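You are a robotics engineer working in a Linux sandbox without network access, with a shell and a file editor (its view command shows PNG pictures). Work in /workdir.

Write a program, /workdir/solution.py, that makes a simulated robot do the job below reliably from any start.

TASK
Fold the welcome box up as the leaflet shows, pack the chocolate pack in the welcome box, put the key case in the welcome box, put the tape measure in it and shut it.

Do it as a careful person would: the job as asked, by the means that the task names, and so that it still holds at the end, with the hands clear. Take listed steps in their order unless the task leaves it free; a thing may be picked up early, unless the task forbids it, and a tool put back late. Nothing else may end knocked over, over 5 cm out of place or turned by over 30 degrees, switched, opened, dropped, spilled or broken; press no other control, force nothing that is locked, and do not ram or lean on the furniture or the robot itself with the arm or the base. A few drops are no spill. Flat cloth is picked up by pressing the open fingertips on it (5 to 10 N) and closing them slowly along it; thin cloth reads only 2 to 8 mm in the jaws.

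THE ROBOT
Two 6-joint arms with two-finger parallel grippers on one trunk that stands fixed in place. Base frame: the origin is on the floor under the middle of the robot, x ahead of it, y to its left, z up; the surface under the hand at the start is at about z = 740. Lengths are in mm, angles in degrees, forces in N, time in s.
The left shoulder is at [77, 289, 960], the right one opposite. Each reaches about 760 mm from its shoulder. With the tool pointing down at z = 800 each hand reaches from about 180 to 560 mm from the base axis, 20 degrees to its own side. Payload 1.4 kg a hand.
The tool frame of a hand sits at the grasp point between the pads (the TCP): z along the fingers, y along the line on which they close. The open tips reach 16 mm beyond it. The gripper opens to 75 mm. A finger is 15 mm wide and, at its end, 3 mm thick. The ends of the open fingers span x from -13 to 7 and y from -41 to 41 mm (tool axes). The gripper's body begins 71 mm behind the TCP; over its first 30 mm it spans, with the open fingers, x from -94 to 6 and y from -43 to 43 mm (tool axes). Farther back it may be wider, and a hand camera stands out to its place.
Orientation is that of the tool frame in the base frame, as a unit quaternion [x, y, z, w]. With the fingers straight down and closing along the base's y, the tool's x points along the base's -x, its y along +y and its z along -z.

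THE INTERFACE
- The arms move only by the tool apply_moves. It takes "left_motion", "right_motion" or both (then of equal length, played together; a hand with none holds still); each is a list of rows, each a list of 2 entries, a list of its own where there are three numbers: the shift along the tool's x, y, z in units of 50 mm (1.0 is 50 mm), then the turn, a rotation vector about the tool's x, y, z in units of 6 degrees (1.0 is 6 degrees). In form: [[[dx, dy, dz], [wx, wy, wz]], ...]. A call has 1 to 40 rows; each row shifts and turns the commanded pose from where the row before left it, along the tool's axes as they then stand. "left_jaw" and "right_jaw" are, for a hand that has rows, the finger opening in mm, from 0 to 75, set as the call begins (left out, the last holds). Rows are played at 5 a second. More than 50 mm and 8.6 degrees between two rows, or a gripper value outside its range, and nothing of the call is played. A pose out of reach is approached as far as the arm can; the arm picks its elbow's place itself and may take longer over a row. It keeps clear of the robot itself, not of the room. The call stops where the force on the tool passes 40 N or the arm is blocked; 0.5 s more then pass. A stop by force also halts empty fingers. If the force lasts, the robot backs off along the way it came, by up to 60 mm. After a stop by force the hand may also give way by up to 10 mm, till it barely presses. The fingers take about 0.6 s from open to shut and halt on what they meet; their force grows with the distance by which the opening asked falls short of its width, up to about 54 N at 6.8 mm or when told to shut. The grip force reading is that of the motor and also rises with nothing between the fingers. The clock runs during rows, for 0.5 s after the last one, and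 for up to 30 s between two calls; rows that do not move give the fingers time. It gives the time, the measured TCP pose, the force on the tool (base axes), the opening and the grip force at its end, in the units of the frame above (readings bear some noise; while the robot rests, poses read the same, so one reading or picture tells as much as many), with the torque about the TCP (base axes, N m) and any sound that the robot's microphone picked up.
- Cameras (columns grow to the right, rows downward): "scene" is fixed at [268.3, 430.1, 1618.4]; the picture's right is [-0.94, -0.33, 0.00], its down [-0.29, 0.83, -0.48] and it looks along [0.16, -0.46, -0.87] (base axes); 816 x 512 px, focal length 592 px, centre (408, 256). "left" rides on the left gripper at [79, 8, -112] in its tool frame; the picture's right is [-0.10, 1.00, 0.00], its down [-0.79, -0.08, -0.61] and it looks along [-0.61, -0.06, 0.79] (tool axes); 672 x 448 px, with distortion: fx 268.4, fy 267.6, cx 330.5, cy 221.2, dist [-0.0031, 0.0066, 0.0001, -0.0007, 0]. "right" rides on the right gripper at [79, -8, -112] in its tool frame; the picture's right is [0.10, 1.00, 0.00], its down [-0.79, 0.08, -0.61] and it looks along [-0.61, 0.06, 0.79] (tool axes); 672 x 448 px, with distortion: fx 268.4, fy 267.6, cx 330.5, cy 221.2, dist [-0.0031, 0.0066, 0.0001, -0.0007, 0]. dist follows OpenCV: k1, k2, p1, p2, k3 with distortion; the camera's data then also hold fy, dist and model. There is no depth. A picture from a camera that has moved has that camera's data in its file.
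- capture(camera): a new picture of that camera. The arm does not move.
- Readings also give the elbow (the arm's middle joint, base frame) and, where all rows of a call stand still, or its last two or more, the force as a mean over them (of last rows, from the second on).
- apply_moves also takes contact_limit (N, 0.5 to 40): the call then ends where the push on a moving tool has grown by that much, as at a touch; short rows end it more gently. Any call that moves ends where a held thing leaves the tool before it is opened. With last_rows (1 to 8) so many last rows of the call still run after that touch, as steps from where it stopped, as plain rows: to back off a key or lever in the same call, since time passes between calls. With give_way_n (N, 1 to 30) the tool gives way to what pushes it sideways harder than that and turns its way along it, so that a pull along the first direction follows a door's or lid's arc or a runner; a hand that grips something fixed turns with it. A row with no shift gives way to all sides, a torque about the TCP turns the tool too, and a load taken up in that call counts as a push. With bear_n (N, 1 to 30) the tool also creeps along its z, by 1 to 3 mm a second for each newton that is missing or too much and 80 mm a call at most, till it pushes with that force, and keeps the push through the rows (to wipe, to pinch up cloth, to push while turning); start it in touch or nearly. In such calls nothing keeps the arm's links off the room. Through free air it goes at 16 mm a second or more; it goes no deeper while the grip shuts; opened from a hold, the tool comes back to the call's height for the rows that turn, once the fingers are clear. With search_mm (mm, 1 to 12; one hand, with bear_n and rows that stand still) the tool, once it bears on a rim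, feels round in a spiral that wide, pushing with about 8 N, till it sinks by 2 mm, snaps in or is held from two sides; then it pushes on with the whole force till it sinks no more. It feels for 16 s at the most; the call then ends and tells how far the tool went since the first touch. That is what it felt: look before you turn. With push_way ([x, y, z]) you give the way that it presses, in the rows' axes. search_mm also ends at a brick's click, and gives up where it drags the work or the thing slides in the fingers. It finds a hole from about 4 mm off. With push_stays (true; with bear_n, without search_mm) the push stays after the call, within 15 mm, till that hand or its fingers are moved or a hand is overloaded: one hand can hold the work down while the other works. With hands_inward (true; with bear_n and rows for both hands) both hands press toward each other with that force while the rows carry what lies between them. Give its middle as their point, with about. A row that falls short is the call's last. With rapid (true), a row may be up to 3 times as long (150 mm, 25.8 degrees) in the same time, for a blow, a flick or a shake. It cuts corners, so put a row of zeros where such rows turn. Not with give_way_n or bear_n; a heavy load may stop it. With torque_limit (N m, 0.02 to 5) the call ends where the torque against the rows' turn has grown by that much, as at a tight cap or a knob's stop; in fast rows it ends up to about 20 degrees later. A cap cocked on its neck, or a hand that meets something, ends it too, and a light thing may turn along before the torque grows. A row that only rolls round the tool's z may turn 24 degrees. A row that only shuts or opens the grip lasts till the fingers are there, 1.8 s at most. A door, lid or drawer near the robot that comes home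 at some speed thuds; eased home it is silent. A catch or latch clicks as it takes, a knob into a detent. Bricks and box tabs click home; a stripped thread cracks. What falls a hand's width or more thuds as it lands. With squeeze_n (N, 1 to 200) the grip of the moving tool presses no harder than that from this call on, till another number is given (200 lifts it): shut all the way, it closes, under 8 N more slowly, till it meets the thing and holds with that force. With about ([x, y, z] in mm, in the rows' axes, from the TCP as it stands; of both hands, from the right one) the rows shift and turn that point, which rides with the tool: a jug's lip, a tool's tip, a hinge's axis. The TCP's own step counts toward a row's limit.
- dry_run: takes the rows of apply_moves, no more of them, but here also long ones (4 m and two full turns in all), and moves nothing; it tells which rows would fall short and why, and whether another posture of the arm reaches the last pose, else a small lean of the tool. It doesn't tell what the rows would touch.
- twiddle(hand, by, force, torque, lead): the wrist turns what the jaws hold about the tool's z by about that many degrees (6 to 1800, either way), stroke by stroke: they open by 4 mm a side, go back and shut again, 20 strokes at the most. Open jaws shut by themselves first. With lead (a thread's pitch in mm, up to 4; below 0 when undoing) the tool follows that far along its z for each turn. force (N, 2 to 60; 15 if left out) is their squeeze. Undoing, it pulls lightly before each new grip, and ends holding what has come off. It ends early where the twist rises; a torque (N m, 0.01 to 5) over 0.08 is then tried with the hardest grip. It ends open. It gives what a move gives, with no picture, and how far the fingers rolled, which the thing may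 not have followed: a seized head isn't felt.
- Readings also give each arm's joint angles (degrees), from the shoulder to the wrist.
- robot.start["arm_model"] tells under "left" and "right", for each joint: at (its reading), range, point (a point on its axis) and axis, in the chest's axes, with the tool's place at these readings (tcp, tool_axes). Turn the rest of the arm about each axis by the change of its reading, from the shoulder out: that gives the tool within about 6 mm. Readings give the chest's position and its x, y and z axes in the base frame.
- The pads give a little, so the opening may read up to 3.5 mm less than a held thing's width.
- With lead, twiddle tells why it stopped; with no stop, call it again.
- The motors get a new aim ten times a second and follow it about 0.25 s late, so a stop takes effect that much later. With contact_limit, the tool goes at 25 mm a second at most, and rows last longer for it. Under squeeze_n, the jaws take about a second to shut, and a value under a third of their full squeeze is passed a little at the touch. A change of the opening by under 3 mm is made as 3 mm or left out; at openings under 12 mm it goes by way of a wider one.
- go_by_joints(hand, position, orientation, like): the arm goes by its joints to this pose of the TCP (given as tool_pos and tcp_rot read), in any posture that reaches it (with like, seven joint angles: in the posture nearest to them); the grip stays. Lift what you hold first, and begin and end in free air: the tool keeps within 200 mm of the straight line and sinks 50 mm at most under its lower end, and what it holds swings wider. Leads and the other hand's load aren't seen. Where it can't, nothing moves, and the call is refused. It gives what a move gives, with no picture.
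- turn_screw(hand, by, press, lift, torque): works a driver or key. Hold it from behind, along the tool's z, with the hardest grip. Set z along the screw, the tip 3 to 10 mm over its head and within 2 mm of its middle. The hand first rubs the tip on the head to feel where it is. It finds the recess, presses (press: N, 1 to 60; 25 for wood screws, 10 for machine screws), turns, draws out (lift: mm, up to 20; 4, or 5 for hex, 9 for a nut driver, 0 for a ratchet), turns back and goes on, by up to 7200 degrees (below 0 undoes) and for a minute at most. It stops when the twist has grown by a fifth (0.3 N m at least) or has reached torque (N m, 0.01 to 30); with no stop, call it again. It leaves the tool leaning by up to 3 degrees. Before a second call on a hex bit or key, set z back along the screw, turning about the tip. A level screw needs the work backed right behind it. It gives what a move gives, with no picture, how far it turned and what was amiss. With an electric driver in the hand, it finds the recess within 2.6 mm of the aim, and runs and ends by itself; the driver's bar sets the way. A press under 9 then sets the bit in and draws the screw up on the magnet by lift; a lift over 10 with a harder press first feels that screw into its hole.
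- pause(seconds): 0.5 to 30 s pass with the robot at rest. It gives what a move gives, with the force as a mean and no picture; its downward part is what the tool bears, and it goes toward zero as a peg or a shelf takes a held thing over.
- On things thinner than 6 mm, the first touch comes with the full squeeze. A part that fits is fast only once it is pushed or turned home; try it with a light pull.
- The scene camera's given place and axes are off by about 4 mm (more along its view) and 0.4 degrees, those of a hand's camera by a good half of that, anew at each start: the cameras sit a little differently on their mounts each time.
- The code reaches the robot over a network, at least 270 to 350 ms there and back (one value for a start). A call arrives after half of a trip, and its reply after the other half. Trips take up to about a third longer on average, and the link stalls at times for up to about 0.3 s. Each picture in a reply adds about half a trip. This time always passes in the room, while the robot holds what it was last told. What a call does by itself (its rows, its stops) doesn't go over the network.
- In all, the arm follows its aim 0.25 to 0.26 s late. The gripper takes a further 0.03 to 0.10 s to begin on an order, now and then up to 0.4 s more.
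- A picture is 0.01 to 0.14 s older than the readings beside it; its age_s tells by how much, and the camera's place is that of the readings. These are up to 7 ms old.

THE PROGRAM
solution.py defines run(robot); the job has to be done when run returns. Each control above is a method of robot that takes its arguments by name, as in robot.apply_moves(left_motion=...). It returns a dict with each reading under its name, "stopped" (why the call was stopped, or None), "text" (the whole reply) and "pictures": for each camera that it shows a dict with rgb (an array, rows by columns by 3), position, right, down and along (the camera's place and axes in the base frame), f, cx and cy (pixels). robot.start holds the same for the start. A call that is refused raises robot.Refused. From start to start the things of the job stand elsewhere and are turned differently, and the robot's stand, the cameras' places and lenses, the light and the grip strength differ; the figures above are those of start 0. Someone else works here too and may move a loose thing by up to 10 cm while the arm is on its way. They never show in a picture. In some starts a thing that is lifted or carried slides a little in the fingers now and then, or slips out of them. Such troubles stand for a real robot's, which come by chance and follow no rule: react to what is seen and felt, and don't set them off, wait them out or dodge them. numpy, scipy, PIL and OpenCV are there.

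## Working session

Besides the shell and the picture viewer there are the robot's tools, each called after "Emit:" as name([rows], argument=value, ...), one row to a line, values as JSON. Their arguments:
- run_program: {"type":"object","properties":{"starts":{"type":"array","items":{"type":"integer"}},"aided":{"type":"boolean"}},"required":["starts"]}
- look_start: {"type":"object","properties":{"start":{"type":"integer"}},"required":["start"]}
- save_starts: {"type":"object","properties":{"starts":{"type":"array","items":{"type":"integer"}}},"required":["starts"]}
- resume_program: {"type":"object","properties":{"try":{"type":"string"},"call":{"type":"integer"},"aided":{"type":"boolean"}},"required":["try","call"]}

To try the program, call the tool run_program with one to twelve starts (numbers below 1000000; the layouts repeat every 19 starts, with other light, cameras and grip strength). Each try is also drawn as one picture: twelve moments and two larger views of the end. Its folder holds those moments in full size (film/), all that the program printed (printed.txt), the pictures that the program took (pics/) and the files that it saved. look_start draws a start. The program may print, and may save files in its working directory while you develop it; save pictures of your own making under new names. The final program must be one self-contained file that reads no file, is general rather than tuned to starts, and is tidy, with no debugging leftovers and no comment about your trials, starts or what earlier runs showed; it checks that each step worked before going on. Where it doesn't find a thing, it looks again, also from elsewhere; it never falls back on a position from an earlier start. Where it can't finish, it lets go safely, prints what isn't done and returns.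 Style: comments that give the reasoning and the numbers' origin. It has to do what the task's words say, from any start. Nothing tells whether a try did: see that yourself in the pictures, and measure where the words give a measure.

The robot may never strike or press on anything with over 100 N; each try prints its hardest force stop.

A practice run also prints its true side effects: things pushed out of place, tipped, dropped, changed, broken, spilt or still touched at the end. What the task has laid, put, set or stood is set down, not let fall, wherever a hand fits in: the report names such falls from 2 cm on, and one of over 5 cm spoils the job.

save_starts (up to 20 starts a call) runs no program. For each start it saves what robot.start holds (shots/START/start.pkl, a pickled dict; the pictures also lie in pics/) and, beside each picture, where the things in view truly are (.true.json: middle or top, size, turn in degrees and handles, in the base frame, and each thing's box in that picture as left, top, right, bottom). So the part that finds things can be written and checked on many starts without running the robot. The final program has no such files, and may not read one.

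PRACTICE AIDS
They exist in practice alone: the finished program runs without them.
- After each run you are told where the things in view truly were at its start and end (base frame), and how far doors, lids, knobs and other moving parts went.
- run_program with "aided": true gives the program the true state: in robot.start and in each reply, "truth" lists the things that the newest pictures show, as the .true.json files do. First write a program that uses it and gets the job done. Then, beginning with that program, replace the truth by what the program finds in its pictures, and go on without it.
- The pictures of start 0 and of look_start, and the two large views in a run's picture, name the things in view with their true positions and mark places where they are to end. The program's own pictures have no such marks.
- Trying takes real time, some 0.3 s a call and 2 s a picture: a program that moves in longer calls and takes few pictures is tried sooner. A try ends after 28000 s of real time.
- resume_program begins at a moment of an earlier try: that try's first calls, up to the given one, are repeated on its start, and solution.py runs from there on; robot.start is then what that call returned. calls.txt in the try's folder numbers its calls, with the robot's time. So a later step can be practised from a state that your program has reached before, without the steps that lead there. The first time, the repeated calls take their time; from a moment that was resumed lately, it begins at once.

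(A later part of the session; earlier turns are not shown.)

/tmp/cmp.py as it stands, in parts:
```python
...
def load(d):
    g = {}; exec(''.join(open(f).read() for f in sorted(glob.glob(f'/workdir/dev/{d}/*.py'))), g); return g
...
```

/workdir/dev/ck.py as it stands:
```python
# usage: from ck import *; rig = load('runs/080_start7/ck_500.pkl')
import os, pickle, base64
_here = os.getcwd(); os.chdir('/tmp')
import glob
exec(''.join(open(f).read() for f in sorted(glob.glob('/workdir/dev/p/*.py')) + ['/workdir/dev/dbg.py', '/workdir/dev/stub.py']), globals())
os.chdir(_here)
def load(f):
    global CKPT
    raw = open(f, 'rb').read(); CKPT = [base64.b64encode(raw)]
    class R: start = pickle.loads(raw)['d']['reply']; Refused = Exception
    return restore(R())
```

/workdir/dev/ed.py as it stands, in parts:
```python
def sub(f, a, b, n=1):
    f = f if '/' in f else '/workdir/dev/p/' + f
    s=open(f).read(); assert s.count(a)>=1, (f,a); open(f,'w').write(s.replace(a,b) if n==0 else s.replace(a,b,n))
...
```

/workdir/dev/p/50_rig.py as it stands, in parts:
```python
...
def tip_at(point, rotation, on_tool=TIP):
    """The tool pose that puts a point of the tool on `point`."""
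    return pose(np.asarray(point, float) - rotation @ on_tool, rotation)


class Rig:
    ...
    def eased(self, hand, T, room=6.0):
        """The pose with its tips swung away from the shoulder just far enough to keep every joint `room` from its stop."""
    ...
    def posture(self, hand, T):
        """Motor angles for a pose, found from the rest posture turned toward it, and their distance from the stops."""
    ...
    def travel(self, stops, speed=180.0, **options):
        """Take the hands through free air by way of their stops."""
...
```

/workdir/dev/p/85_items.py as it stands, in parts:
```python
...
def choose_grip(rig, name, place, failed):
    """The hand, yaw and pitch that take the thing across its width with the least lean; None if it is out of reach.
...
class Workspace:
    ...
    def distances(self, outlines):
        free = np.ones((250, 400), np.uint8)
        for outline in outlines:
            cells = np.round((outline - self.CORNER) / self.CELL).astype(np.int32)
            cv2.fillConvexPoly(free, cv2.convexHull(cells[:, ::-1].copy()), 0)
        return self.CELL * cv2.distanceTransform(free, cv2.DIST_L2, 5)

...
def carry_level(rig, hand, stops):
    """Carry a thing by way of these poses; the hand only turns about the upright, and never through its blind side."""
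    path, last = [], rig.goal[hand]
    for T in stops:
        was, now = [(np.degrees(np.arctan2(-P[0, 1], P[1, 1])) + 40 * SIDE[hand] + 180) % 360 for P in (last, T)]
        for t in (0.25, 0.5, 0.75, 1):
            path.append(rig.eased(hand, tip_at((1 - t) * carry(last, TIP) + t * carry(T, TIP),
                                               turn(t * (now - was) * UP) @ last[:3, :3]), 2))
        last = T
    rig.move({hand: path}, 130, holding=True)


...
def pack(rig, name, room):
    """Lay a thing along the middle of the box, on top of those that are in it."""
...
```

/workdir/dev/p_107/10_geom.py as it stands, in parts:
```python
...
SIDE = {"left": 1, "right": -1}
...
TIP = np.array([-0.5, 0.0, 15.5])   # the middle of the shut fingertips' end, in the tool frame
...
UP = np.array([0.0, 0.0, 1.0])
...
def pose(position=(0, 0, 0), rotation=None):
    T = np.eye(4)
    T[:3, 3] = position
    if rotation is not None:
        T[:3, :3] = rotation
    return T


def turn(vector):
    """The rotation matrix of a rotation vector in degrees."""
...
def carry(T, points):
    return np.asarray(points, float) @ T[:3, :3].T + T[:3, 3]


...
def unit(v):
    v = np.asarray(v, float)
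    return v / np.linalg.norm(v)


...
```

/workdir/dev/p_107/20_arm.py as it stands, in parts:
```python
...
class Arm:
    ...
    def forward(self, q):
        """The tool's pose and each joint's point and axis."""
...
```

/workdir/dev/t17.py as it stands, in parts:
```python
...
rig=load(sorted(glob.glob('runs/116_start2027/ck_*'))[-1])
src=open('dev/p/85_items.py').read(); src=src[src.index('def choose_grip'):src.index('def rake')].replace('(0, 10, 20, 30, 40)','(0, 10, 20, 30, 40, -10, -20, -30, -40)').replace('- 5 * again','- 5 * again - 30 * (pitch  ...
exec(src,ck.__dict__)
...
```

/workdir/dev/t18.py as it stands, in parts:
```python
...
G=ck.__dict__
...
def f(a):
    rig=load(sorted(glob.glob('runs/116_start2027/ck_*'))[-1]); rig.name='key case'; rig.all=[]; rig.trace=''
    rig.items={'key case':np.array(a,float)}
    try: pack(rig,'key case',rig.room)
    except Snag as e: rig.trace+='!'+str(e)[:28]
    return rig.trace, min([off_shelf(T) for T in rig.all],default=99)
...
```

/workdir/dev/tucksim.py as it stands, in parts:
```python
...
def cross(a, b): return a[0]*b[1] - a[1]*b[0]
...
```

```bash
cd /workdir; cat dev/p/50_rig.py; cat dev/p/20_arm.py; cat dev/final.py; nproc
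```

```text
# ---------------------------------------------------------------- moving the hands by their true poses

ROW_TIME = 0.2


def tip_at(point, rotation, on_tool=TIP):
    """The tool pose that puts a point of the tool on `point`."""
    return pose(np.asarray(point, float) - rotation @ on_tool, rotation)


class Rig:
    """Both arms and the cameras. Poses are true ones; the hidden errors and the joints' friction are made up for."""

    def __init__(self, robot):
        self.robot, self.reply = robot, robot.start
        axes = Rotation.from_matrix(np.array(self.reply["chest axes"]).T).as_matrix()
        self.arms = {h: Arm(self.reply["arm_model"][h], pose(self.reply["chest position"], axes)) for h in HANDS}
        self.belief = Belief()
        self.camera = dict(CAMERA_MOUNT)
        self.balance = {name: white_balance(Picture(name, data)) for name, data in self.reply["pictures"].items()}
        self.wanted, self.lead, self.command, self.goal, self.push = {}, {}, {}, {}, {}
        self.astray, self.holder, self.rolling = True, None, HANDS[0]
        self.cramped = False                            # whether a pose was out of reach since the box was last set straight
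        self.clicks = dict.fromkeys(HANDS, 0)           # heard while each side wall was the one being rolled
        self.bearing = dict.fromkeys(HANDS, TIP)        # the point of each tool that pushes
        self.items, self.packed = {}, []                # where the things on the table were last seen; those in the box
        self.askew = {}                                 # where a thing lies that has fallen into the box
        self.seen = dict.fromkeys(CREASES, 0.0)         # the creases' angles as last seen
        self.angles = dict(self.seen)                   # and as the steps since then should have left them
        self.regain()

    def errors(self, hand, mean=None):
        return (self.belief.mean if mean is None else mean)[Belief.PART[hand]]

    def read_pose(self, hand):
        return pose(self.reply[hand + "_tool_pos"], Rotation.from_quat(self.reply[hand + "_tcp_rot"]).as_matrix())

    def joints(self, hand, read=None):
        """Motor angles, from the tool's pose because that reads finer than the angles do."""
        listed = np.array(self.reply[hand + "_joint angles"])[JOINTS]
        return self.arms[hand].inverse(self.read_pose(hand) if read is None else read, listed)[0]

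    def where(self, hand):
        return self.arms[hand].true_pose(self.joints(hand), self.errors(hand))

    def force(self, hand):
        return np.array(self.reply[hand + "_force"], float)

    def width(self, hand):
        return self.reply[hand + "_grip_width"]

    def take_over(self, hand):
        """Rows are steps from the commanded pose, which no reading tells: set it to where the hand is."""
        try:
            self.reply = self.robot.go_by_joints(hand=hand, position=list(self.reply[hand + "_tool_pos"]),
                                                 orientation=list(self.reply[hand + "_tcp_rot"]),
                                                 like=list(self.reply[hand + "_joint angles"]))
        except self.robot.Refused:
            pass
        self.rest(hand)

    def rest(self, hand):
        self.command[hand], self.wanted[hand] = self.read_pose(hand), self.joints(hand)
        self.lead[hand], self.goal[hand], self.push[hand] = np.zeros(6), self.where(hand), np.zeros(3)

    def halt(self, commands):
        """Give up both hands' goals. `commands` are those that the robot still holds."""
        for hand in HANDS:
            self.rest(hand)
        self.command.update(commands)

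    def tip(self, hand):
        return carry(self.where(hand), TIP)

    def lag(self, hand):
        return carry(self.goal[hand], TIP) - self.tip(hand)

    def firmer(self, hand):
        """The push that would have kept the fingertips on their goal against what they meet now."""
        q = self.joints(hand)
        T, points, axes = self.arms[hand].forward(q)
        soft = np.cross(axes, carry(T, TIP) - points).T @ np.radians(self.arms[hand].giving(q))
        return self.push[hand] + np.linalg.solve(soft, self.lag(hand))

    def reach(self, hand, poses):
        """The least distance of any joint from its stop over these poses (degrees; below 0: out of reach)."""
        q, least = self.wanted[hand], np.inf
        for T in poses:
            q, room = self.arms[hand].aim(T, q, self.errors(hand))
            least = min(least, room)
            if room < 0:
                break
        return least

    def eased(self, hand, T, room=6.0):
        """The pose with its tips swung away from the shoulder just far enough to keep every joint `room` from its stop."""
        tip = carry(T, TIP)
        axis = unit(np.cross(tip - self.arms[hand].points[0], UP))
        for angle in range(0, 61, 4):
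            swung = tip_at(tip, turn(angle * axis) @ T[:3, :3])
            if self.posture(hand, swung)[1] > room:
                return swung
        return T

    def posture(self, hand, T):
        """Motor angles for a pose, found from the rest posture turned toward it, and their distance from the stops."""
        arm = self.arms[hand]
        was, now = arm.tool[:3, 3] - arm.points[0], T[:3, 3] - arm.points[0]
        q = arm.zero + [np.degrees(np.arctan2(np.cross(was, now) @ arm.axes[0], was[:2] @ now[:2])), 20, -10, -30, 0, 0]
        seed, _, axes = arm.forward(q)
        roll = turn_of(T[:3, :3] @ seed[:3, :3].T) @ axes[5]
        return arm.aim(T, q + [0, 0, 0, 0, 0, roll], self.errors(hand))

    def way(self, hand, T, start=None):
        """Poses up to T with the tips on a straight line and the wrist's joints turning evenly, clear of their stops."""
        start = self.goal[hand] if start is None else start
        first, last = self.posture(hand, start)[0], self.posture(hand, T)[0]
        poses = []
        for t in np.linspace(0, 1, 7)[1:-1]:
            even = self.arms[hand].true_pose(first + t * (last - first), self.errors(hand))
            straight = tip_at((1 - t) * carry(start, TIP) + t * carry(T, TIP), even[:3, :3])
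            poses.append(self.eased(hand, straight, 3))
        return poses + [T]

    def _aim(self, hand, q):
        """The pose to command for motor angles q: they need a lead for the joints' friction and for the push."""
        arm = self.arms[hand]
        self.wanted[hand] = q
        return arm.forward(q + self.lead[hand] + arm.giving(q, self.bearing[hand]) @ self.push[hand])[0]

    def _play(self, aims, jaws, holding=False, **options):
        """Play lists of commanded poses. A stop by force, or by the loss of what a hand is `holding`, is a snag."""
        count = max(len(a) for a in aims.values())
        moving, stops = {*aims, *jaws}, 0
        aims = {h: aims.get(h, [self.command[h]] * count) for h in HANDS}
        done = 0
        while done < count:
            rows, ends, before = {h: [] for h in HANDS}, [], dict(self.command)
            while done + len(ends) < count and len(rows["left"]) < 32:
                starts, goals = dict(self.command), {h: aims[h][done + len(ends)] for h in HANDS}
                gaps = np.array([gap(starts[h], goals[h]) for h in HANDS])
                # A row may shift by 50 mm and turn by 8.6 degrees.
                parts = int((np.linalg.norm(gaps.reshape(2, 2, 3), axis=2) / [45, 8]).max()) + 1
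                for hand in HANDS:
                    for part in range(parts):
                        T = between(starts[hand], goals[hand], (part + 1) / parts)
                        step, self.command[hand] = gap(self.command[hand], T), T
                        rows[hand].append([(step[:3] / 50).tolist(), (step[3:] / 6).tolist()])
                ends.append(len(rows["left"]))
            try:
                self.hear(self.robot.apply_moves(**{h + "_motion": rows[h] for h in moving},
                                                 **{h + "_jaw": float(w) for h, w in jaws.items()}, **options))
            except self.robot.Refused as refusal:
                self.halt(before)
                raise Snag(f"a move was refused: {refusal}") from None
            stopped = self.reply["stopped"]
            if not stopped:
                # An arm that falls short of a pose keeps its command. Its soft joints make up for a few millimetres.
                if max(map(float, re.findall(r"short by ([\d.]+) mm", self.reply["text"])), default=0) > 12:
                    self.halt(dict(self.command))
                    raise Snag("an arm fell short of its pose")
                done += len(ends)
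                continue
            # Any stop sets both commands to the measured poses. Two kinds are no reason to end the move: card that slides
            # between the fingers is taken for a thing lost, and a hand that bears on the box feels every jolt of the card.
            self.astray, stops = True, stops + 1
            row = re.search(r"row (\d+)", stopped)
            slid = "left the tool" in stopped and not holding and stops <= 6
            jolted = "force" in stopped and stops <= 2 and any(f"({h} hand)" in stopped and self.push[h][2] < -8 for h in HANDS)
            if not slid and not jolted:
                self.halt({})
                raise Snag(stopped)
            self.command, moving = {h: self.read_pose(h) for h in HANDS}, set(HANDS)
            done += min(np.searchsorted(ends, int(row.group(1))), len(ends) - 1) if row else len(ends) - 1

    def hear(self, reply):
        self.reply = reply
        self.clicks[self.rolling] += str(reply.get("heard")).count("click")

    def locked(self, hand):
        """Whether both tabs of that side wall have clicked home."""
        return self.clicks[hand] >= 2

    def wait(self, seconds):
        self.hear(self.robot.pause(seconds=seconds))

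    def regain(self):
        """With both hands in free air, make the commanded poses known again after a stop."""
        if self.astray:
            for hand in HANDS:
                self.take_over(hand)
            self.astray = False

    def move(self, paths, speed=120.0, jaws=None, wait=0, push=None, **options):
        """Take each hand through its poses (lists of equal length, passed together) at `speed` mm/s.

        `push` gives the force that a hand's tips are to exert, for the last pose or for each; it lasts until it is changed."""
        jaws, push = jaws or {}, push or {}
        paths = {h: [self.goal[h]] + (list(p) if isinstance(p, list) else [p]) for h, p in paths.items()}
        legs = max([len(p) for p in paths.values()], default=2 if push else 0)
        braced = self.holder and OTHER[self.holder] in push and self.holder not in push
        paths.update({h: [self.goal[h]] * legs for h in (HANDS if braced else push) if h not in paths})
        forces = {}
        for hand in paths:
            asked = np.array(push.get(hand, self.push[hand]), float)
            forces[hand] = np.linspace(self.push[hand], asked, legs) if asked.ndim == 1 else np.vstack([self.push[hand], asked])
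        if braced:
            # The hand that holds the box down takes half of the other's level push; the table's friction takes the rest.
            forces[self.holder][1:, :2] = -0.5 * forces[OTHER[self.holder]][1:, :2]
        dense = {h: [] for h in paths}
        for leg in range(1, legs):
            gaps = np.array([gap(p[leg - 1], p[leg]) for p in paths.values()])
            shift, angle = np.linalg.norm(gaps[:, :3], axis=1).max(), np.linalg.norm(gaps[:, 3:], axis=1).max()
            rise = max(np.linalg.norm(f[leg] - f[leg - 1]) for f in forces.values())
            # A turn counts as 3 mm a degree. A row may turn 8.6 degrees at most, and each newton turns it by up to 1.5.
            count = int(np.ceil(max(max(shift, 3 * angle) / (speed * ROW_TIME), (angle + 1.5 * rise) / 6.5, 1e-6)))
            for hand, path in paths.items():
                f = forces[hand]
                dense[hand] += [(between(path[leg - 1], path[leg], t), f[leg - 1] + t * (f[leg] - f[leg - 1]))
                                for t in np.arange(1, count + 1) / count]
        angles = {}
        for hand, stations in dense.items():
            q, angles[hand] = self.wanted[hand], []
            for T, _ in stations:
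                q, room = self.arms[hand].aim(T, q, self.errors(hand))
                if room < 0.5:
                    self.cramped = True
                    log('joints', q)  # dev
                    raise Snag(f"the {hand} hand cannot reach {np.round(T[:3, 3])}")
                angles[hand].append(q)
        aims = {}
        for hand, qs in angles.items():
            aims[hand] = []
            for q, (_, force) in zip(qs, dense[hand]):
                self.lead[hand] = np.clip(self.lead[hand] + 3 * (q - self.wanted[hand]), -JOINT_LAG, JOINT_LAG)
                self.push[hand] = force
                aims[hand].append(self._aim(hand, q))
            self.goal[hand] = paths[hand][-1]
        aims = {h: aims.get(h) or [self.command[h]] for h in {*aims, *jaws}}
        count = max(len(a) for a in aims.values()) + wait
        self._play({h: (a + a[-1:] * count)[:count] for h, a in aims.items()}, jaws, **options)

    def travel(self, stops, speed=180.0, **options):
        """Take the hands through free air by way of their stops."""
        paths = {}
        for hand, poses in stops.items():
            poses = poses if isinstance(poses, list) else [poses]
            paths[hand] = [T for start, end in zip([self.goal[hand]] + poses, poses) for T in self.way(hand, end, start)]
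        count = max(len(p) for p in paths.values())
        self.move({h: (p + p[-1:] * count)[:count] for h, p in paths.items()}, speed, **options)

    def hold_down(self, hand, T, newtons):
        """Set shut fingertips on the box's floor at T, from just above, and keep them pressed there."""
        self.move({hand: T}, 40)
        self.move({}, push={hand: -newtons * UP})
        self.holder = hand

    def let_up(self):
        hand, self.holder = self.holder, None
        self.move({}, push={hand: np.zeros(3)})

    def settle(self, *hands, within=0.8):
        """Nudge free hands until the readings put them on their goals."""
        for _ in range(3):
            off = [h for h in hands if np.linalg.norm(gap(self.goal[h], self.where(h))[:3]) > within]
            if not off:
                return
            aims = {}
            for hand in off:
                q = self.arms[hand].aim(self.goal[hand], self.wanted[hand], self.errors(hand))[0]
                miss, lead = q - self.joints(hand), self.lead[hand]
                # A joint that must turn back first has to cross its friction band.
                back = (miss * lead < 0) & (abs(miss) > 0.08)
                self.lead[hand] = np.clip(np.where(back, 0.7 * np.sign(miss) * JOINT_LAG, lead + 0.8 * miss), -1.5, 1.5)
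                aims[hand] = [self._aim(hand, q)]
            self._play(aims, {})

    def look(self, name):
        return Picture(name, self.robot.capture(camera=name)["pictures"][name], self.balance[name])

    def viewpoint(self, picture):
        """A function from the filter's state to the true pose of the camera that took a picture."""
        if picture.name == "scene":
            return lambda mean: picture.given @ small(mean[Belief.PART["scene"]])
        hand, arm = picture.name, self.arms[picture.name]
        q = self.joints(hand, picture.given @ inv(CAMERA_MOUNT[hand]))
        weight = arm.weight(q)
        return lambda mean: arm.true_pose(q, self.errors(hand, mean), weight) @ self.camera[hand]

    def view(self, name):
        picture = self.look(name)
        return View(picture, self.viewpoint(picture)(self.belief.mean), self.camera.get(name))

    def sight_blank(self, picture):
        """Learn from the edges of the flat blank. Tells whether they were found where they were expected."""
        camera = self.viewpoint(picture)
        T, H = self.belief.linear(lambda mean: inv(self.belief.box(mean)) @ camera(mean), [picture.name, "box"])
        # Play in the joints shifts a hand's camera by about 0.7 mm and 0.15 degrees from picture to picture.
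        play = [0.01] * 6 if picture.name == "scene" else [0.7] * 3 + [0.15] * 3
        prior = H @ self.belief.cov @ H.T + np.diag(play) ** 2
        change, cov, count = fit_flat_edges(picture, T, prior, *edge_points(PANELS)[:2])
        log('sight', picture.name, count, change)  # dev
        if count >= 55:       # a clear view shows 100 to 230 edge points
            self.belief.learn(H, prior, change, cov)
        return count >= 55


# ---------------------------------------------------------------- the arms and their hidden errors

JOINTS = [0, 1, 3, 4, 5, 6]     # the third of the seven listed joints is a fixed dummy
# What a joint lags behind its aim through friction (degrees), as measured in free moves.
JOINT_LAG = np.array([0.08, 0.40, 0.40, 0.28, 0.24, 0.22])
# How far a joint gives per N m (degrees); the readings' torque against the lag shows 80 and 10 N m per radian.
JOINT_GIVE = np.degrees(1 / np.array([80, 80, 80, 10, 10, 10]))
# Spread of an arm's hidden errors: joint zeros, mount of the arm, mount of the hand, sag per N m.
ARM_SPREAD = np.r_[[1.2, 2.5, 2.5, 2.5, 1.5, 2.5], [5] * 3, [0.7] * 3, [2] * 3, [0.5] * 3, [0.01, 0.15, 0.2, 0.6, 0.6, 0.6]]
ARM_STATES = len(ARM_SPREAD)


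class Arm:
    """Kinematics of one arm. `errors` turn what the motors read into where the hand truly is."""

    def __init__(self, model, chest):
        self.zero = np.array(model["at"])[JOINTS]
        self.limits = np.array(model["range"], float)[JOINTS]
        self.limits[2, 0] = 36      # nearer to full stretch than 33 degrees at the elbow, the arm shakes and falls short
        self.points = carry(chest, np.array(model["point"])[JOINTS])
        self.axes = np.array([unit(chest[:3, :3] @ a) for a in np.array(model["axis"])[JOINTS]])
        self.tool = chest @ pose(model["tcp"], Rotation.from_matrix(np.array(model["tool_axes"]).T).as_matrix())

    def forward(self, q):
        """The tool's pose and each joint's point and axis."""
        R, t, points, axes = np.eye(3), np.zeros(3), [], []
        for point, axis, angle in zip(self.points, self.axes, q - self.zero):
            points.append(R @ point + t)
            axes.append(R @ axis)
            step = turn(axis * angle)
            t, R = t + R @ (point - step @ point), R @ step
        return pose(t, R) @ self.tool, np.array(points), np.array(axes)

    def inverse(self, T, q):
        """Joint angles for a pose, starting from q, and their distance from the nearest stop (below 0: out of reach)."""
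        q = np.array(q, float)
        for _ in range(40):
            now, points, axes = self.forward(q)
            miss = np.r_[T[:3, 3] - now[:3, 3], 200 * np.radians(turn_of(T[:3, :3] @ now[:3, :3].T))]
            if miss @ miss < 4e-4:
                return q, min((q - self.limits[:, 0]).min(), (self.limits[:, 1] - q).min())
            J = np.vstack([np.cross(axes, now[:3, 3] - points).T, 200 * axes.T])
            step = np.degrees(np.linalg.solve(J.T @ J + 4 * np.eye(6), J.T @ miss))
            q += step * min(1, 20 / abs(step).max())
            q[5] = (q[5] + 180) % 360 - 180
        return q, -99.0

    def giving(self, q, on_tool=TIP):
        """How far the command must lead each joint (degrees) per newton that a point of the tool pushes along x, y and z."""
        T, points, axes = self.forward(q)
        return JOINT_GIVE[:, None] * np.cross(axes, carry(T, on_tool) - points) / 1000

    def weight(self, q):
        """Rough torque of the arm's own weight at each joint (N m), from guessed link masses."""
        T, p, axes = self.forward(q)
        masses = np.array([0, 1.4, 1.0, 0.45, 0.4, 0.7])
        middles = np.array([p[0], (p[1] + p[2]) / 2, (p[2] + p[3]) / 2, p[4], p[5], 0.8 * p[5] + 0.2 * T[:3, 3]])
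        levers = np.array([masses[i:] @ (middles[i:] - p[i]) for i in range(6)])
        return (np.cross(levers, [0, 0, -9.81e-3]) * axes).sum(1)

    def mount(self, errors):
        return pose(self.points[0]) @ small(errors[6:12]) @ pose(-self.points[0])

    def true_pose(self, q, errors, weight=None):
        weight = self.weight(q) if weight is None else weight
        return self.mount(errors) @ self.forward(q + errors[:6] + errors[18:] * weight)[0] @ small(errors[12:18])

    def aim(self, T, q, errors):
        """The motor angles that truly bring the hand to T, and their distance from the stops."""
        bent, reach = self.inverse(inv(self.mount(errors)) @ T @ inv(small(errors[12:18])), q + errors[:6])
        q = bent - errors[:6]
        q = q - errors[18:] * self.weight(q)
        return q, -99.0 if reach == -99.0 else min((q - self.limits[:, 0]).min(), (self.limits[:, 1] - q).min())


class Belief:
    """A Kalman filter over both arms' hidden errors, the scene camera's error and the box's place."""

    PART = {"left": slice(0, ARM_STATES), "right": slice(ARM_STATES, 2 * ARM_STATES),
            "scene": slice(2 * ARM_STATES, 2 * ARM_STATES + 6), "box": slice(2 * ARM_STATES + 6, 2 * ARM_STATES + 9)}

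    def __init__(self):
        spread = np.r_[ARM_SPREAD, ARM_SPREAD, [4, 4, 6, 0.4, 0.4, 0.4], [30, 30, 10]]
        self.mean = np.zeros(len(spread))
        self.cov = np.diag(spread ** 2)

    def box(self, mean=None):
        """The box's frame: origin on the table under the middle of its floor, x to its back wall, y to its left."""
        x, y, yaw = (self.mean if mean is None else mean)[self.PART["box"]]
        return pose([x, y, TABLE], turn([0, 0, yaw]))

    def box_moved(self, shift, angle, to=None):
        """Forget the box's place by so many mm and degrees; `to` is where it is thought to be now."""
        part = self.PART["box"]
        self.cov[part, part] += np.diag([shift, shift, angle]) ** 2.0
        if to is not None:
            self.mean[part] = to

    def box_seen(self, place, cov):
        part = self.PART["box"]
        self.cov[part, :], self.cov[:, part] = 0, 0
        self.mean[part], self.cov[part, part] = place, cov

    def linear(self, predict, parts):
        """A predicted pose and how it changes with the states of the named parts."""
        T = predict(self.mean)
        H = np.zeros((6, len(self.mean)))
        for part in parts:
            for i in range(self.PART[part].start, self.PART[part].stop):
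                nudged = self.mean.copy()
                nudged[i] += 0.05
                H[:, i] = gap(T, predict(nudged)) / 0.05
        return T, H

    def learn(self, H, prior, change, posterior):
        """Take over a fit that moved a predicted pose by `change` and shrank its covariance to `posterior`."""
        gain = self.cov @ H.T @ np.linalg.inv(prior)
        self.mean = self.mean + gain @ change
        self.cov = self.cov - gain @ (prior - posterior) @ gain.T
        self.cov = (self.cov + self.cov.T) / 2
# writes /workdir/solution.py from dev/p without the development lines
import glob, re, ast, builtins
lines = ''.join(open(f).read() for f in sorted(glob.glob('/workdir/dev/p/*.py'))).split('\n')
out, guard = [], None
for l in lines:
    ind = len(l) - len(l.lstrip())
    if guard is not None and l.strip() and ind <= guard: guard = None
    if l.endswith('# dev'):
        if l.endswith(':  # dev'): guard = ind
        continue
    out.append(l[4:] if guard is not None and l.strip() else l)
s = '\n'.join(out)
s = s.replace("    rig.room = Workspace(rig)\n", "    room = Workspace(rig)\n").replace("    room = rig.room\n", "")
s = open('/workdir/dev/head.txt').read() + '\n' + s
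open('/workdir/solution.py', 'w').write(s)
tree = ast.parse(s)
stored = {n.id for n in ast.walk(tree) if isinstance(n, ast.Name) and not isinstance(n.ctx, ast.Load)}
stored |= {n.name for n in ast.walk(tree) if isinstance(n, (ast.FunctionDef, ast.ClassDef, ast.ExceptHandler))}
args = {n.arg for n in ast.walk(tree) if isinstance(n, ast.arg)}
imported = {(a.asname or a.name) for n in ast.walk(tree) if isinstance(n, (ast.Import, ast.ImportFrom)) for a in n.names}
loaded = {n.id for n in ast.walk(tree) if isinstance(n, ast.Name) and isinstance(n.ctx, ast.Load)}
attrs = {n.attr for n in ast.walk(tree) if isinstance(n, ast.Attribute) and isinstance(n.ctx, ast.Load)}
print('undefined', loaded - stored - args - imported - set(dir(builtins)))
print('unused', (stored | imported) - loaded - attrs - {None})
print('unused attrs', {n.attr for n in ast.walk(tree) if isinstance(n, ast.Attribute) and isinstance(n.ctx, ast.Store)} - attrs)
for f in ast.walk(tree):
    if isinstance(f, ast.FunctionDef):
        used = {n.id for n in ast.walk(f) if isinstance(n, ast.Name) and isinstance(n.ctx, ast.Load)}
        own = {n.id for n in ast.walk(f) if isinstance(n, ast.Name) and isinstance(n.ctx, ast.Store)} | {a.arg for a in f.args.args}
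        if own - used - {'_', 'self'}: print('  in', f.name, own - used - {'_', 'self'})
print(len(s.split('\n')), 'lines;', sum(len(l) > 130 for l in s.split('\n')), 'over 130; longest', max(map(len, s.split('\n'))))
2
```

```bash
cd /workdir; time python3 dev/t18.py 5 "(300,560)" 60 2>&1 | tail -30
```

```text
60 cases; twice: 0
real	0m10.629s
user	0m18.796s
sys	0m0.170s
```

```bash
cd /workdir; cat > dev/t19.py <<'E'
import sys; sys.path.insert(0,'/workdir/dev')
from t18 import *
import traceback
def g(a):
    rig=load(sorted(glob.glob('runs/116_start2027/ck_*'))[-1]); rig.name='key case'; rig.all=[]; rig.trace=''
    rig.items={'key case':np.array(a,float)}
    print(a, choose_grip(rig,'key case',rig.items['key case'],[]))
    G['log']=lambda *a: print('   ',a[0],np.round(a[1],0))
    try: pack(rig,'key case',rig.room)
    except Snag as e:
        print('  ',e,[ (f.name,f.lineno) for f in traceback.extract_tb(e.__traceback__)][1:])
        print('  ',[f.line for f in traceback.extract_tb(e.__traceback__)][-3:-1])
    print('  ',rig.trace)
for a in [(259,472,154),(216,189,66),(222,-238,119),(245,-487,24),(229,383,128)]: g(a)
rig=load(sorted(glob.glob('runs/116_start2027/ck_*'))[-1]); print(rig.arms['left'].limits, rig.arms['left'].points)
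E
python3 dev/t19.py 2>&1 | cut -c1-260
```

```text
(259, 472, 154) ('left', np.float64(154.0), 10)
    joints [-33.  22. 125.  40. 101. 124.]
   the left hand cannot reach [309. 461. 786.] [('pack', 2085), ('bring', 2032), ('carry_level', 2065), ('move', 1016)]
   ['', '']
   
(216, 189, 66) ('left', np.float64(-114.0), 30)
    joints [   1.   18.  134.   43.   65. -120.]
   the left hand cannot reach [282. 262. 786.] [('pack', 2085), ('bring', 2032), ('carry_level', 2065), ('move', 1016)]
   ['', '']
   
(222, -238, 119) ('right', np.float64(119.0), 20)
    joints [   8.   -6.  140.   51.   74. -118.]
    joints [   6.   14.  136.   36.   74. -119.]
   the right hand cannot reach [ 303. -268.  786.] [('pack', 2085), ('bring', 2032), ('carry_level', 2065), ('move', 1016)]
   ['', '']
   B
(245, -487, 24) ('right', np.float64(-156.0), 20)
    joints [-35.   5. 106.  77. 110. 118.]
    joints [-35.  24. 122.  42. 110. 118.]
   the right hand cannot reach [ 292. -485.  786.] [('pack', 2085), ('bring', 2032), ('carry_level', 2065), ('move', 1016)]
   ['', '']
   B
(229, 383, 128) ('left', np.float64(128.0), 20)
    joints [ -9.  -3. 104.  90. 111. 117.]
   B
[[-148.  173.]
 [ -88.  118.]
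 [  36.  175.]
 [ -88.   88.]
 [   2.  178.]
 [-118.  118.]] [[  60.1  300.   919. ]
 [  77.   289.3  959.9]
 [ 145.5  246.  1211.2]
 [ 358.2  111.9 1191.4]
 [ 391.6   90.8 1117.4]
 [ 358.1  111.8 1082.1]]
```

```bash
cd /workdir; cp -r dev/p dev/p_117; cat > /tmp/e.py <<'E'
from ed import *
sub('dev/p/50_rig.py','''        """The pose with its tips swung away from the shoulder just far enough to keep every joint `room` from its stop."""
        tip = carry(T, TIP)
        axis = unit(np.cross(tip - self.arms[hand].points[0], UP))
        for angle in range(0, 61, 4):
            swung = tip_at(tip, turn(angle * axis) @ T[:3, :3])
            if self.posture(hand, swung)[1] > room:
                return swung
        return T
''','''        """The pose with its tips swung away from the shoulder just far enough to keep every joint `room` from its stop.

        Swinging does not help a wrist that has rolled to its stop; that hand is turned back about the upright."""
        tip = carry(T, TIP)
        axis = unit(np.cross(tip - self.arms[hand].points[0], UP))
        for back in (0, 10, -10, 20, -20, 30, -30):
            for angle in range(0, 61, 4):
                swung = tip_at(tip, turn(angle * axis) @ turn(back * UP) @ T[:3, :3])
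                if self.posture(hand, swung)[1] > room:
                    return swung
            if self.posture(hand, T)[1] > 1:
                break
        return T
''')
sub('dev/p/85_items.py','''    path, last = [], rig.goal[hand]
    for T in stops:
        was, now = [(np.degrees(np.arctan2(-P[0, 1], P[1, 1])) + 40 * SIDE[hand] + 180) % 360 for P in (last, T)]
        for t in (0.25, 0.5, 0.75, 1):
''','''    def heading(P):     # the blind side is the one toward the shoulder
        x, y, _ = P[:3, 3] - rig.arms[hand].points[0]
        out = np.degrees(np.arctan2(y, x))
        return out + (np.degrees(np.arctan2(-P[0, 1], P[1, 1])) - out + 180) % 360

    path, last = [], rig.goal[hand]
    for T in stops:
        was, now = heading(last), heading(T)
        for t in (0.25, 0.5, 0.75, 1):
''')
E
PYTHONPATH=/workdir/dev python3 /tmp/e.py; grep -n "eased" dev/p/*.py | cut -c1-170; cat dev/ck.py | head -40
```

```text
dev/p/50_rig.py:97:    def eased(self, hand, T, room=6.0):
dev/p/50_rig.py:129:            poses.append(self.eased(hand, straight, 3))
dev/p/55_frames.py:50:    return rig.eased(hand, pose(rig.belief.box()[:3, 3]) @ sided(hand, *figures), 4)
dev/p/55_frames.py:112:            rig.move({hand: [rig.eased(hand, P, 4) for P in path]}, 100)
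dev/p/60_survey.py:21:            stops[name] = rig.eased(name, view_of([440, 0, TABLE], attitude(-45 * SIDE[name], 10), 260))
dev/p/70_slide.py:81:    rig.move({hand: rig.eased(hand, grip(hand, yaw, share, 60))})
dev/p/75_across.py:97:        rig.travel({hand: rig.eased(hand, T @ pose([0, 0, -60]))}, jaws={hand: 64})
dev/p/80_walls.py:75:        rig.move({far: rig.eased(far, back.polar(HALF_DEPTH, radius + 50, angle - 4, angle - 4, 12))})
dev/p/80_walls.py:80:        rig.travel({far: rig.eased(far, holder.at(170, 275, 70, 10))})
dev/p/80_walls.py:81:    inward = [rig.eased(far, T) for T in (holder.at(25, 275, 80, 10), holder.at(10, 140, 86, 5))] + [holder.at(14, 12, 84, 5)]
dev/p/80_walls.py:90:    rig.move({far: inward[::-1] + [rig.eased(far, holder.at(200, 275, 75, 10))]}, 160)
dev/p/80_walls.py:107:        return rig.eased(hand, inbox(rig, hand, point, 0, pitch, elevation), 1.5), push
dev/p/80_walls.py:123:        around = [rig.eased(hand, inbox(rig, hand, point, 0, 0, 40), 1.5)
dev/p/80_walls.py:195:        rig.travel({hand: rig.eased(hand, entry @ pose([0, 0, -55]))}, jaws={hand: 70})
dev/p/80_walls.py:207:        rig.travel({hand: rig.eased(hand, poses[0] @ pose([0, 0, -55]))}, jaws={hand: 70})
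dev/p/85_items.py:32:            rig.travel({hand: rig.eased(hand, pose(TABLE * UP) @ sided(hand, *figures)) for hand in HANDS},
dev/p/85_items.py:143:    rig.travel({hand: [rig.eased(hand, at(-20, side, 130)), rig.eased(hand, at(first, side, 40), 3)]}, jaws={hand: 26})
dev/p/85_items.py:149:    rig.travel({hand: rig.eased(hand, at(last - 30, drift, 150))})
dev/p/85_items.py:166:        rig.travel({hand: [rig.eased(hand, pose(60 * UP) @ hover)] * int(far) + [hover]}, jaws={hand: 75}, wait=1)
dev/p/85_items.py:169:            rig.travel({hand: rig.eased(hand, pose([max(300 - before[0], 0), 0, 120]) @ hover)})
dev/p/85_items.py:211:    rig.move({hand: [pose(20 * UP) @ T, rig.eased(hand, pose(rise * UP) @ T)]}, squeeze_n=200)
dev/p/85_items.py:283:        stops = [rig.eased(hand, pose(away) @ rig.goal[hand], 2)] + stops
dev/p/85_items.py:320:            path.append(rig.eased(hand, tip_at((1 - t) * carry(last, TIP) + t * carry(T, TIP),
dev/p/90_lid.py:123:    state(rig, 'creased')  # dev
dev/p/90_lid.py:203:    rig.travel({hand: [rig.eased(hand, above @ pose([0, 0, -70])), above], other: [backstop(rig, 1), backstop(rig, 0.2)]},
dev/p/90_lid.py:261:        rig.travel({hand: [rig.eased(hand, on_lid(rig, 70, 70, 8, off)) for off in (90, 10)]}, jaws={hand: 70})
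# usage: from ck import *; rig = load('runs/080_start7/ck_500.pkl')
import os, pickle, base64
_here = os.getcwd(); os.chdir('/tmp')
import glob
exec(''.join(open(f).read() for f in sorted(glob.glob('/workdir/dev/p/*.py')) + ['/workdir/dev/dbg.py', '/workdir/dev/stub.py']), globals())
os.chdir(_here)
def load(f):
    global CKPT
    raw = open(f, 'rb').read(); CKPT = [base64.b64encode(raw)]
    class R: start = pickle.loads(raw)['d']['reply']; Refused = Exception
    return restore(R())
```

```bash
cd /workdir; cp dev/p_117/50_rig.py dev/p/50_rig.py; cat > /tmp/e.py <<'E'
from ed import *
sub('dev/p/50_rig.py','''    def posture(self, hand, T):
''','''    def unwound(self, hand, T):
        """The pose turned about the upright by as much as the wrist would have to roll beyond 112 of its 118 degrees."""
        q, room = self.posture(hand, T)
        beyond = (q[5] - np.clip(q[5], -112, 112)) * np.sign(self.arms[hand].forward(q)[2][5] @ UP) * (room > -99)
        return tip_at(carry(T, TIP), turn(-beyond * UP) @ T[:3, :3])

    def posture(self, hand, T):
''')
sub('dev/p/55_frames.py','[rig.eased(hand, P, 4) for P in path]','[rig.eased(hand, rig.unwound(hand, P), 4) for P in path]')
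sub('dev/p/85_items.py','''rig.travel({hand: rig.eased(hand, pose([max(300 - before[0], 0), 0, 120]) @ hover)})''','''rig.travel({hand: rig.eased(hand, rig.unwound(hand, pose([max(300 - before[0], 0), 0, 120]) @ hover))})''')
sub('dev/p/85_items.py','''stops = [rig.eased(hand, pose(away) @ rig.goal[hand], 2)] + stops''','''stops = [rig.eased(hand, rig.unwound(hand, pose(away) @ rig.goal[hand]), 2)] + stops''')
sub('dev/p/85_items.py','''            path.append(rig.eased(hand, tip_at((1 - t) * carry(last, TIP) + t * carry(T, TIP),
                                               turn(t * (now - was) * UP) @ last[:3, :3]), 2))
''','''            even = tip_at((1 - t) * carry(last, TIP) + t * carry(T, TIP), turn(t * (now - was) * UP) @ last[:3, :3])
            path.append(rig.eased(hand, rig.unwound(hand, even), 2))
''')
E
PYTHONPATH=/workdir/dev python3 /tmp/e.py; python3 dev/t19.py 2>&1 | cut -c1-200 | head -24; for s in 1 2; do python3 dev/t18.py $s "(200,300)" 100 2>&1 | tail -12; done;  python3 dev/t18.py 7 "(300,560)" 150 2>&1 | tail
```

```text
(259, 472, 154) ('left', np.float64(154.0), 10)
   
(216, 189, 66) ('left', np.float64(-114.0), 30)
   
(222, -238, 119) ('right', np.float64(119.0), 20)
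   
(245, -487, 24) ('right', np.float64(-156.0), 20)
   
(229, 383, 128) ('left', np.float64(128.0), 20)
   
[[-148.  173.]
 [ -88.  118.]
 [  36.  175.]
 [ -88.   88.]
 [   2.  178.]
 [-118.  118.]] [[  60.1  300.   919. ]
 [  77.   289.3  959.9]
 [ 145.5  246.  1211.2]
 [ 358.2  111.9 1191.4]
 [ 391.6   90.8 1117.4]
 [ 358.1  111.8 1082.1]]
<string>:2006: RuntimeWarning: overflow encountered in multiply
<string>:2006: RuntimeWarning: overflow encountered in multiply
(203, 452, 82) !the key case could not be re 99
(200, -428, 104) n -1
(202, 510, 129) B 18
(202, -284, 95) !the key case could not be re 99
(205, 555, 4) !the left hand cannot reach [ 46
100 cases; twice: 51
<string>:2006: RuntimeWarning: overflow encountered in multiply
<string>:2006: RuntimeWarning: overflow encountered in multiply
(215, -534, 90) !the key case could not be re 99
(202, -571, 106) n -3
(203, 573, 64) !the left hand cannot reach [ 11
(200, -338, 97) !the key case could not be re 99
(233, 491, 145) B 32
100 cases; twice: 47
150 cases; twice: 0
```

```bash
cd /workdir; cat > /tmp/e.py <<'E'
from ed import *
sub('dev/p/85_items.py','return self.CELL * cv2.distanceTransform(free, cv2.DIST_L2, 5)','return self.CELL * np.minimum(cv2.distanceTransform(free, cv2.DIST_L2, 5), len(free))')
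E
PYTHONPATH=/workdir/dev python3 /tmp/e.py; python3 dev/t18.py 1 "(220,300)" 60 2>&1 | tail -12; python3 dev/final.py; cp solution.py dev/final_117.py
```

```text
(221, 510, 129) B 18
60 cases; twice: 24
undefined set()
unused {'__init__', 'run', '_'}
unused attrs set()
2529 lines; 0 over 130; longest 130
```

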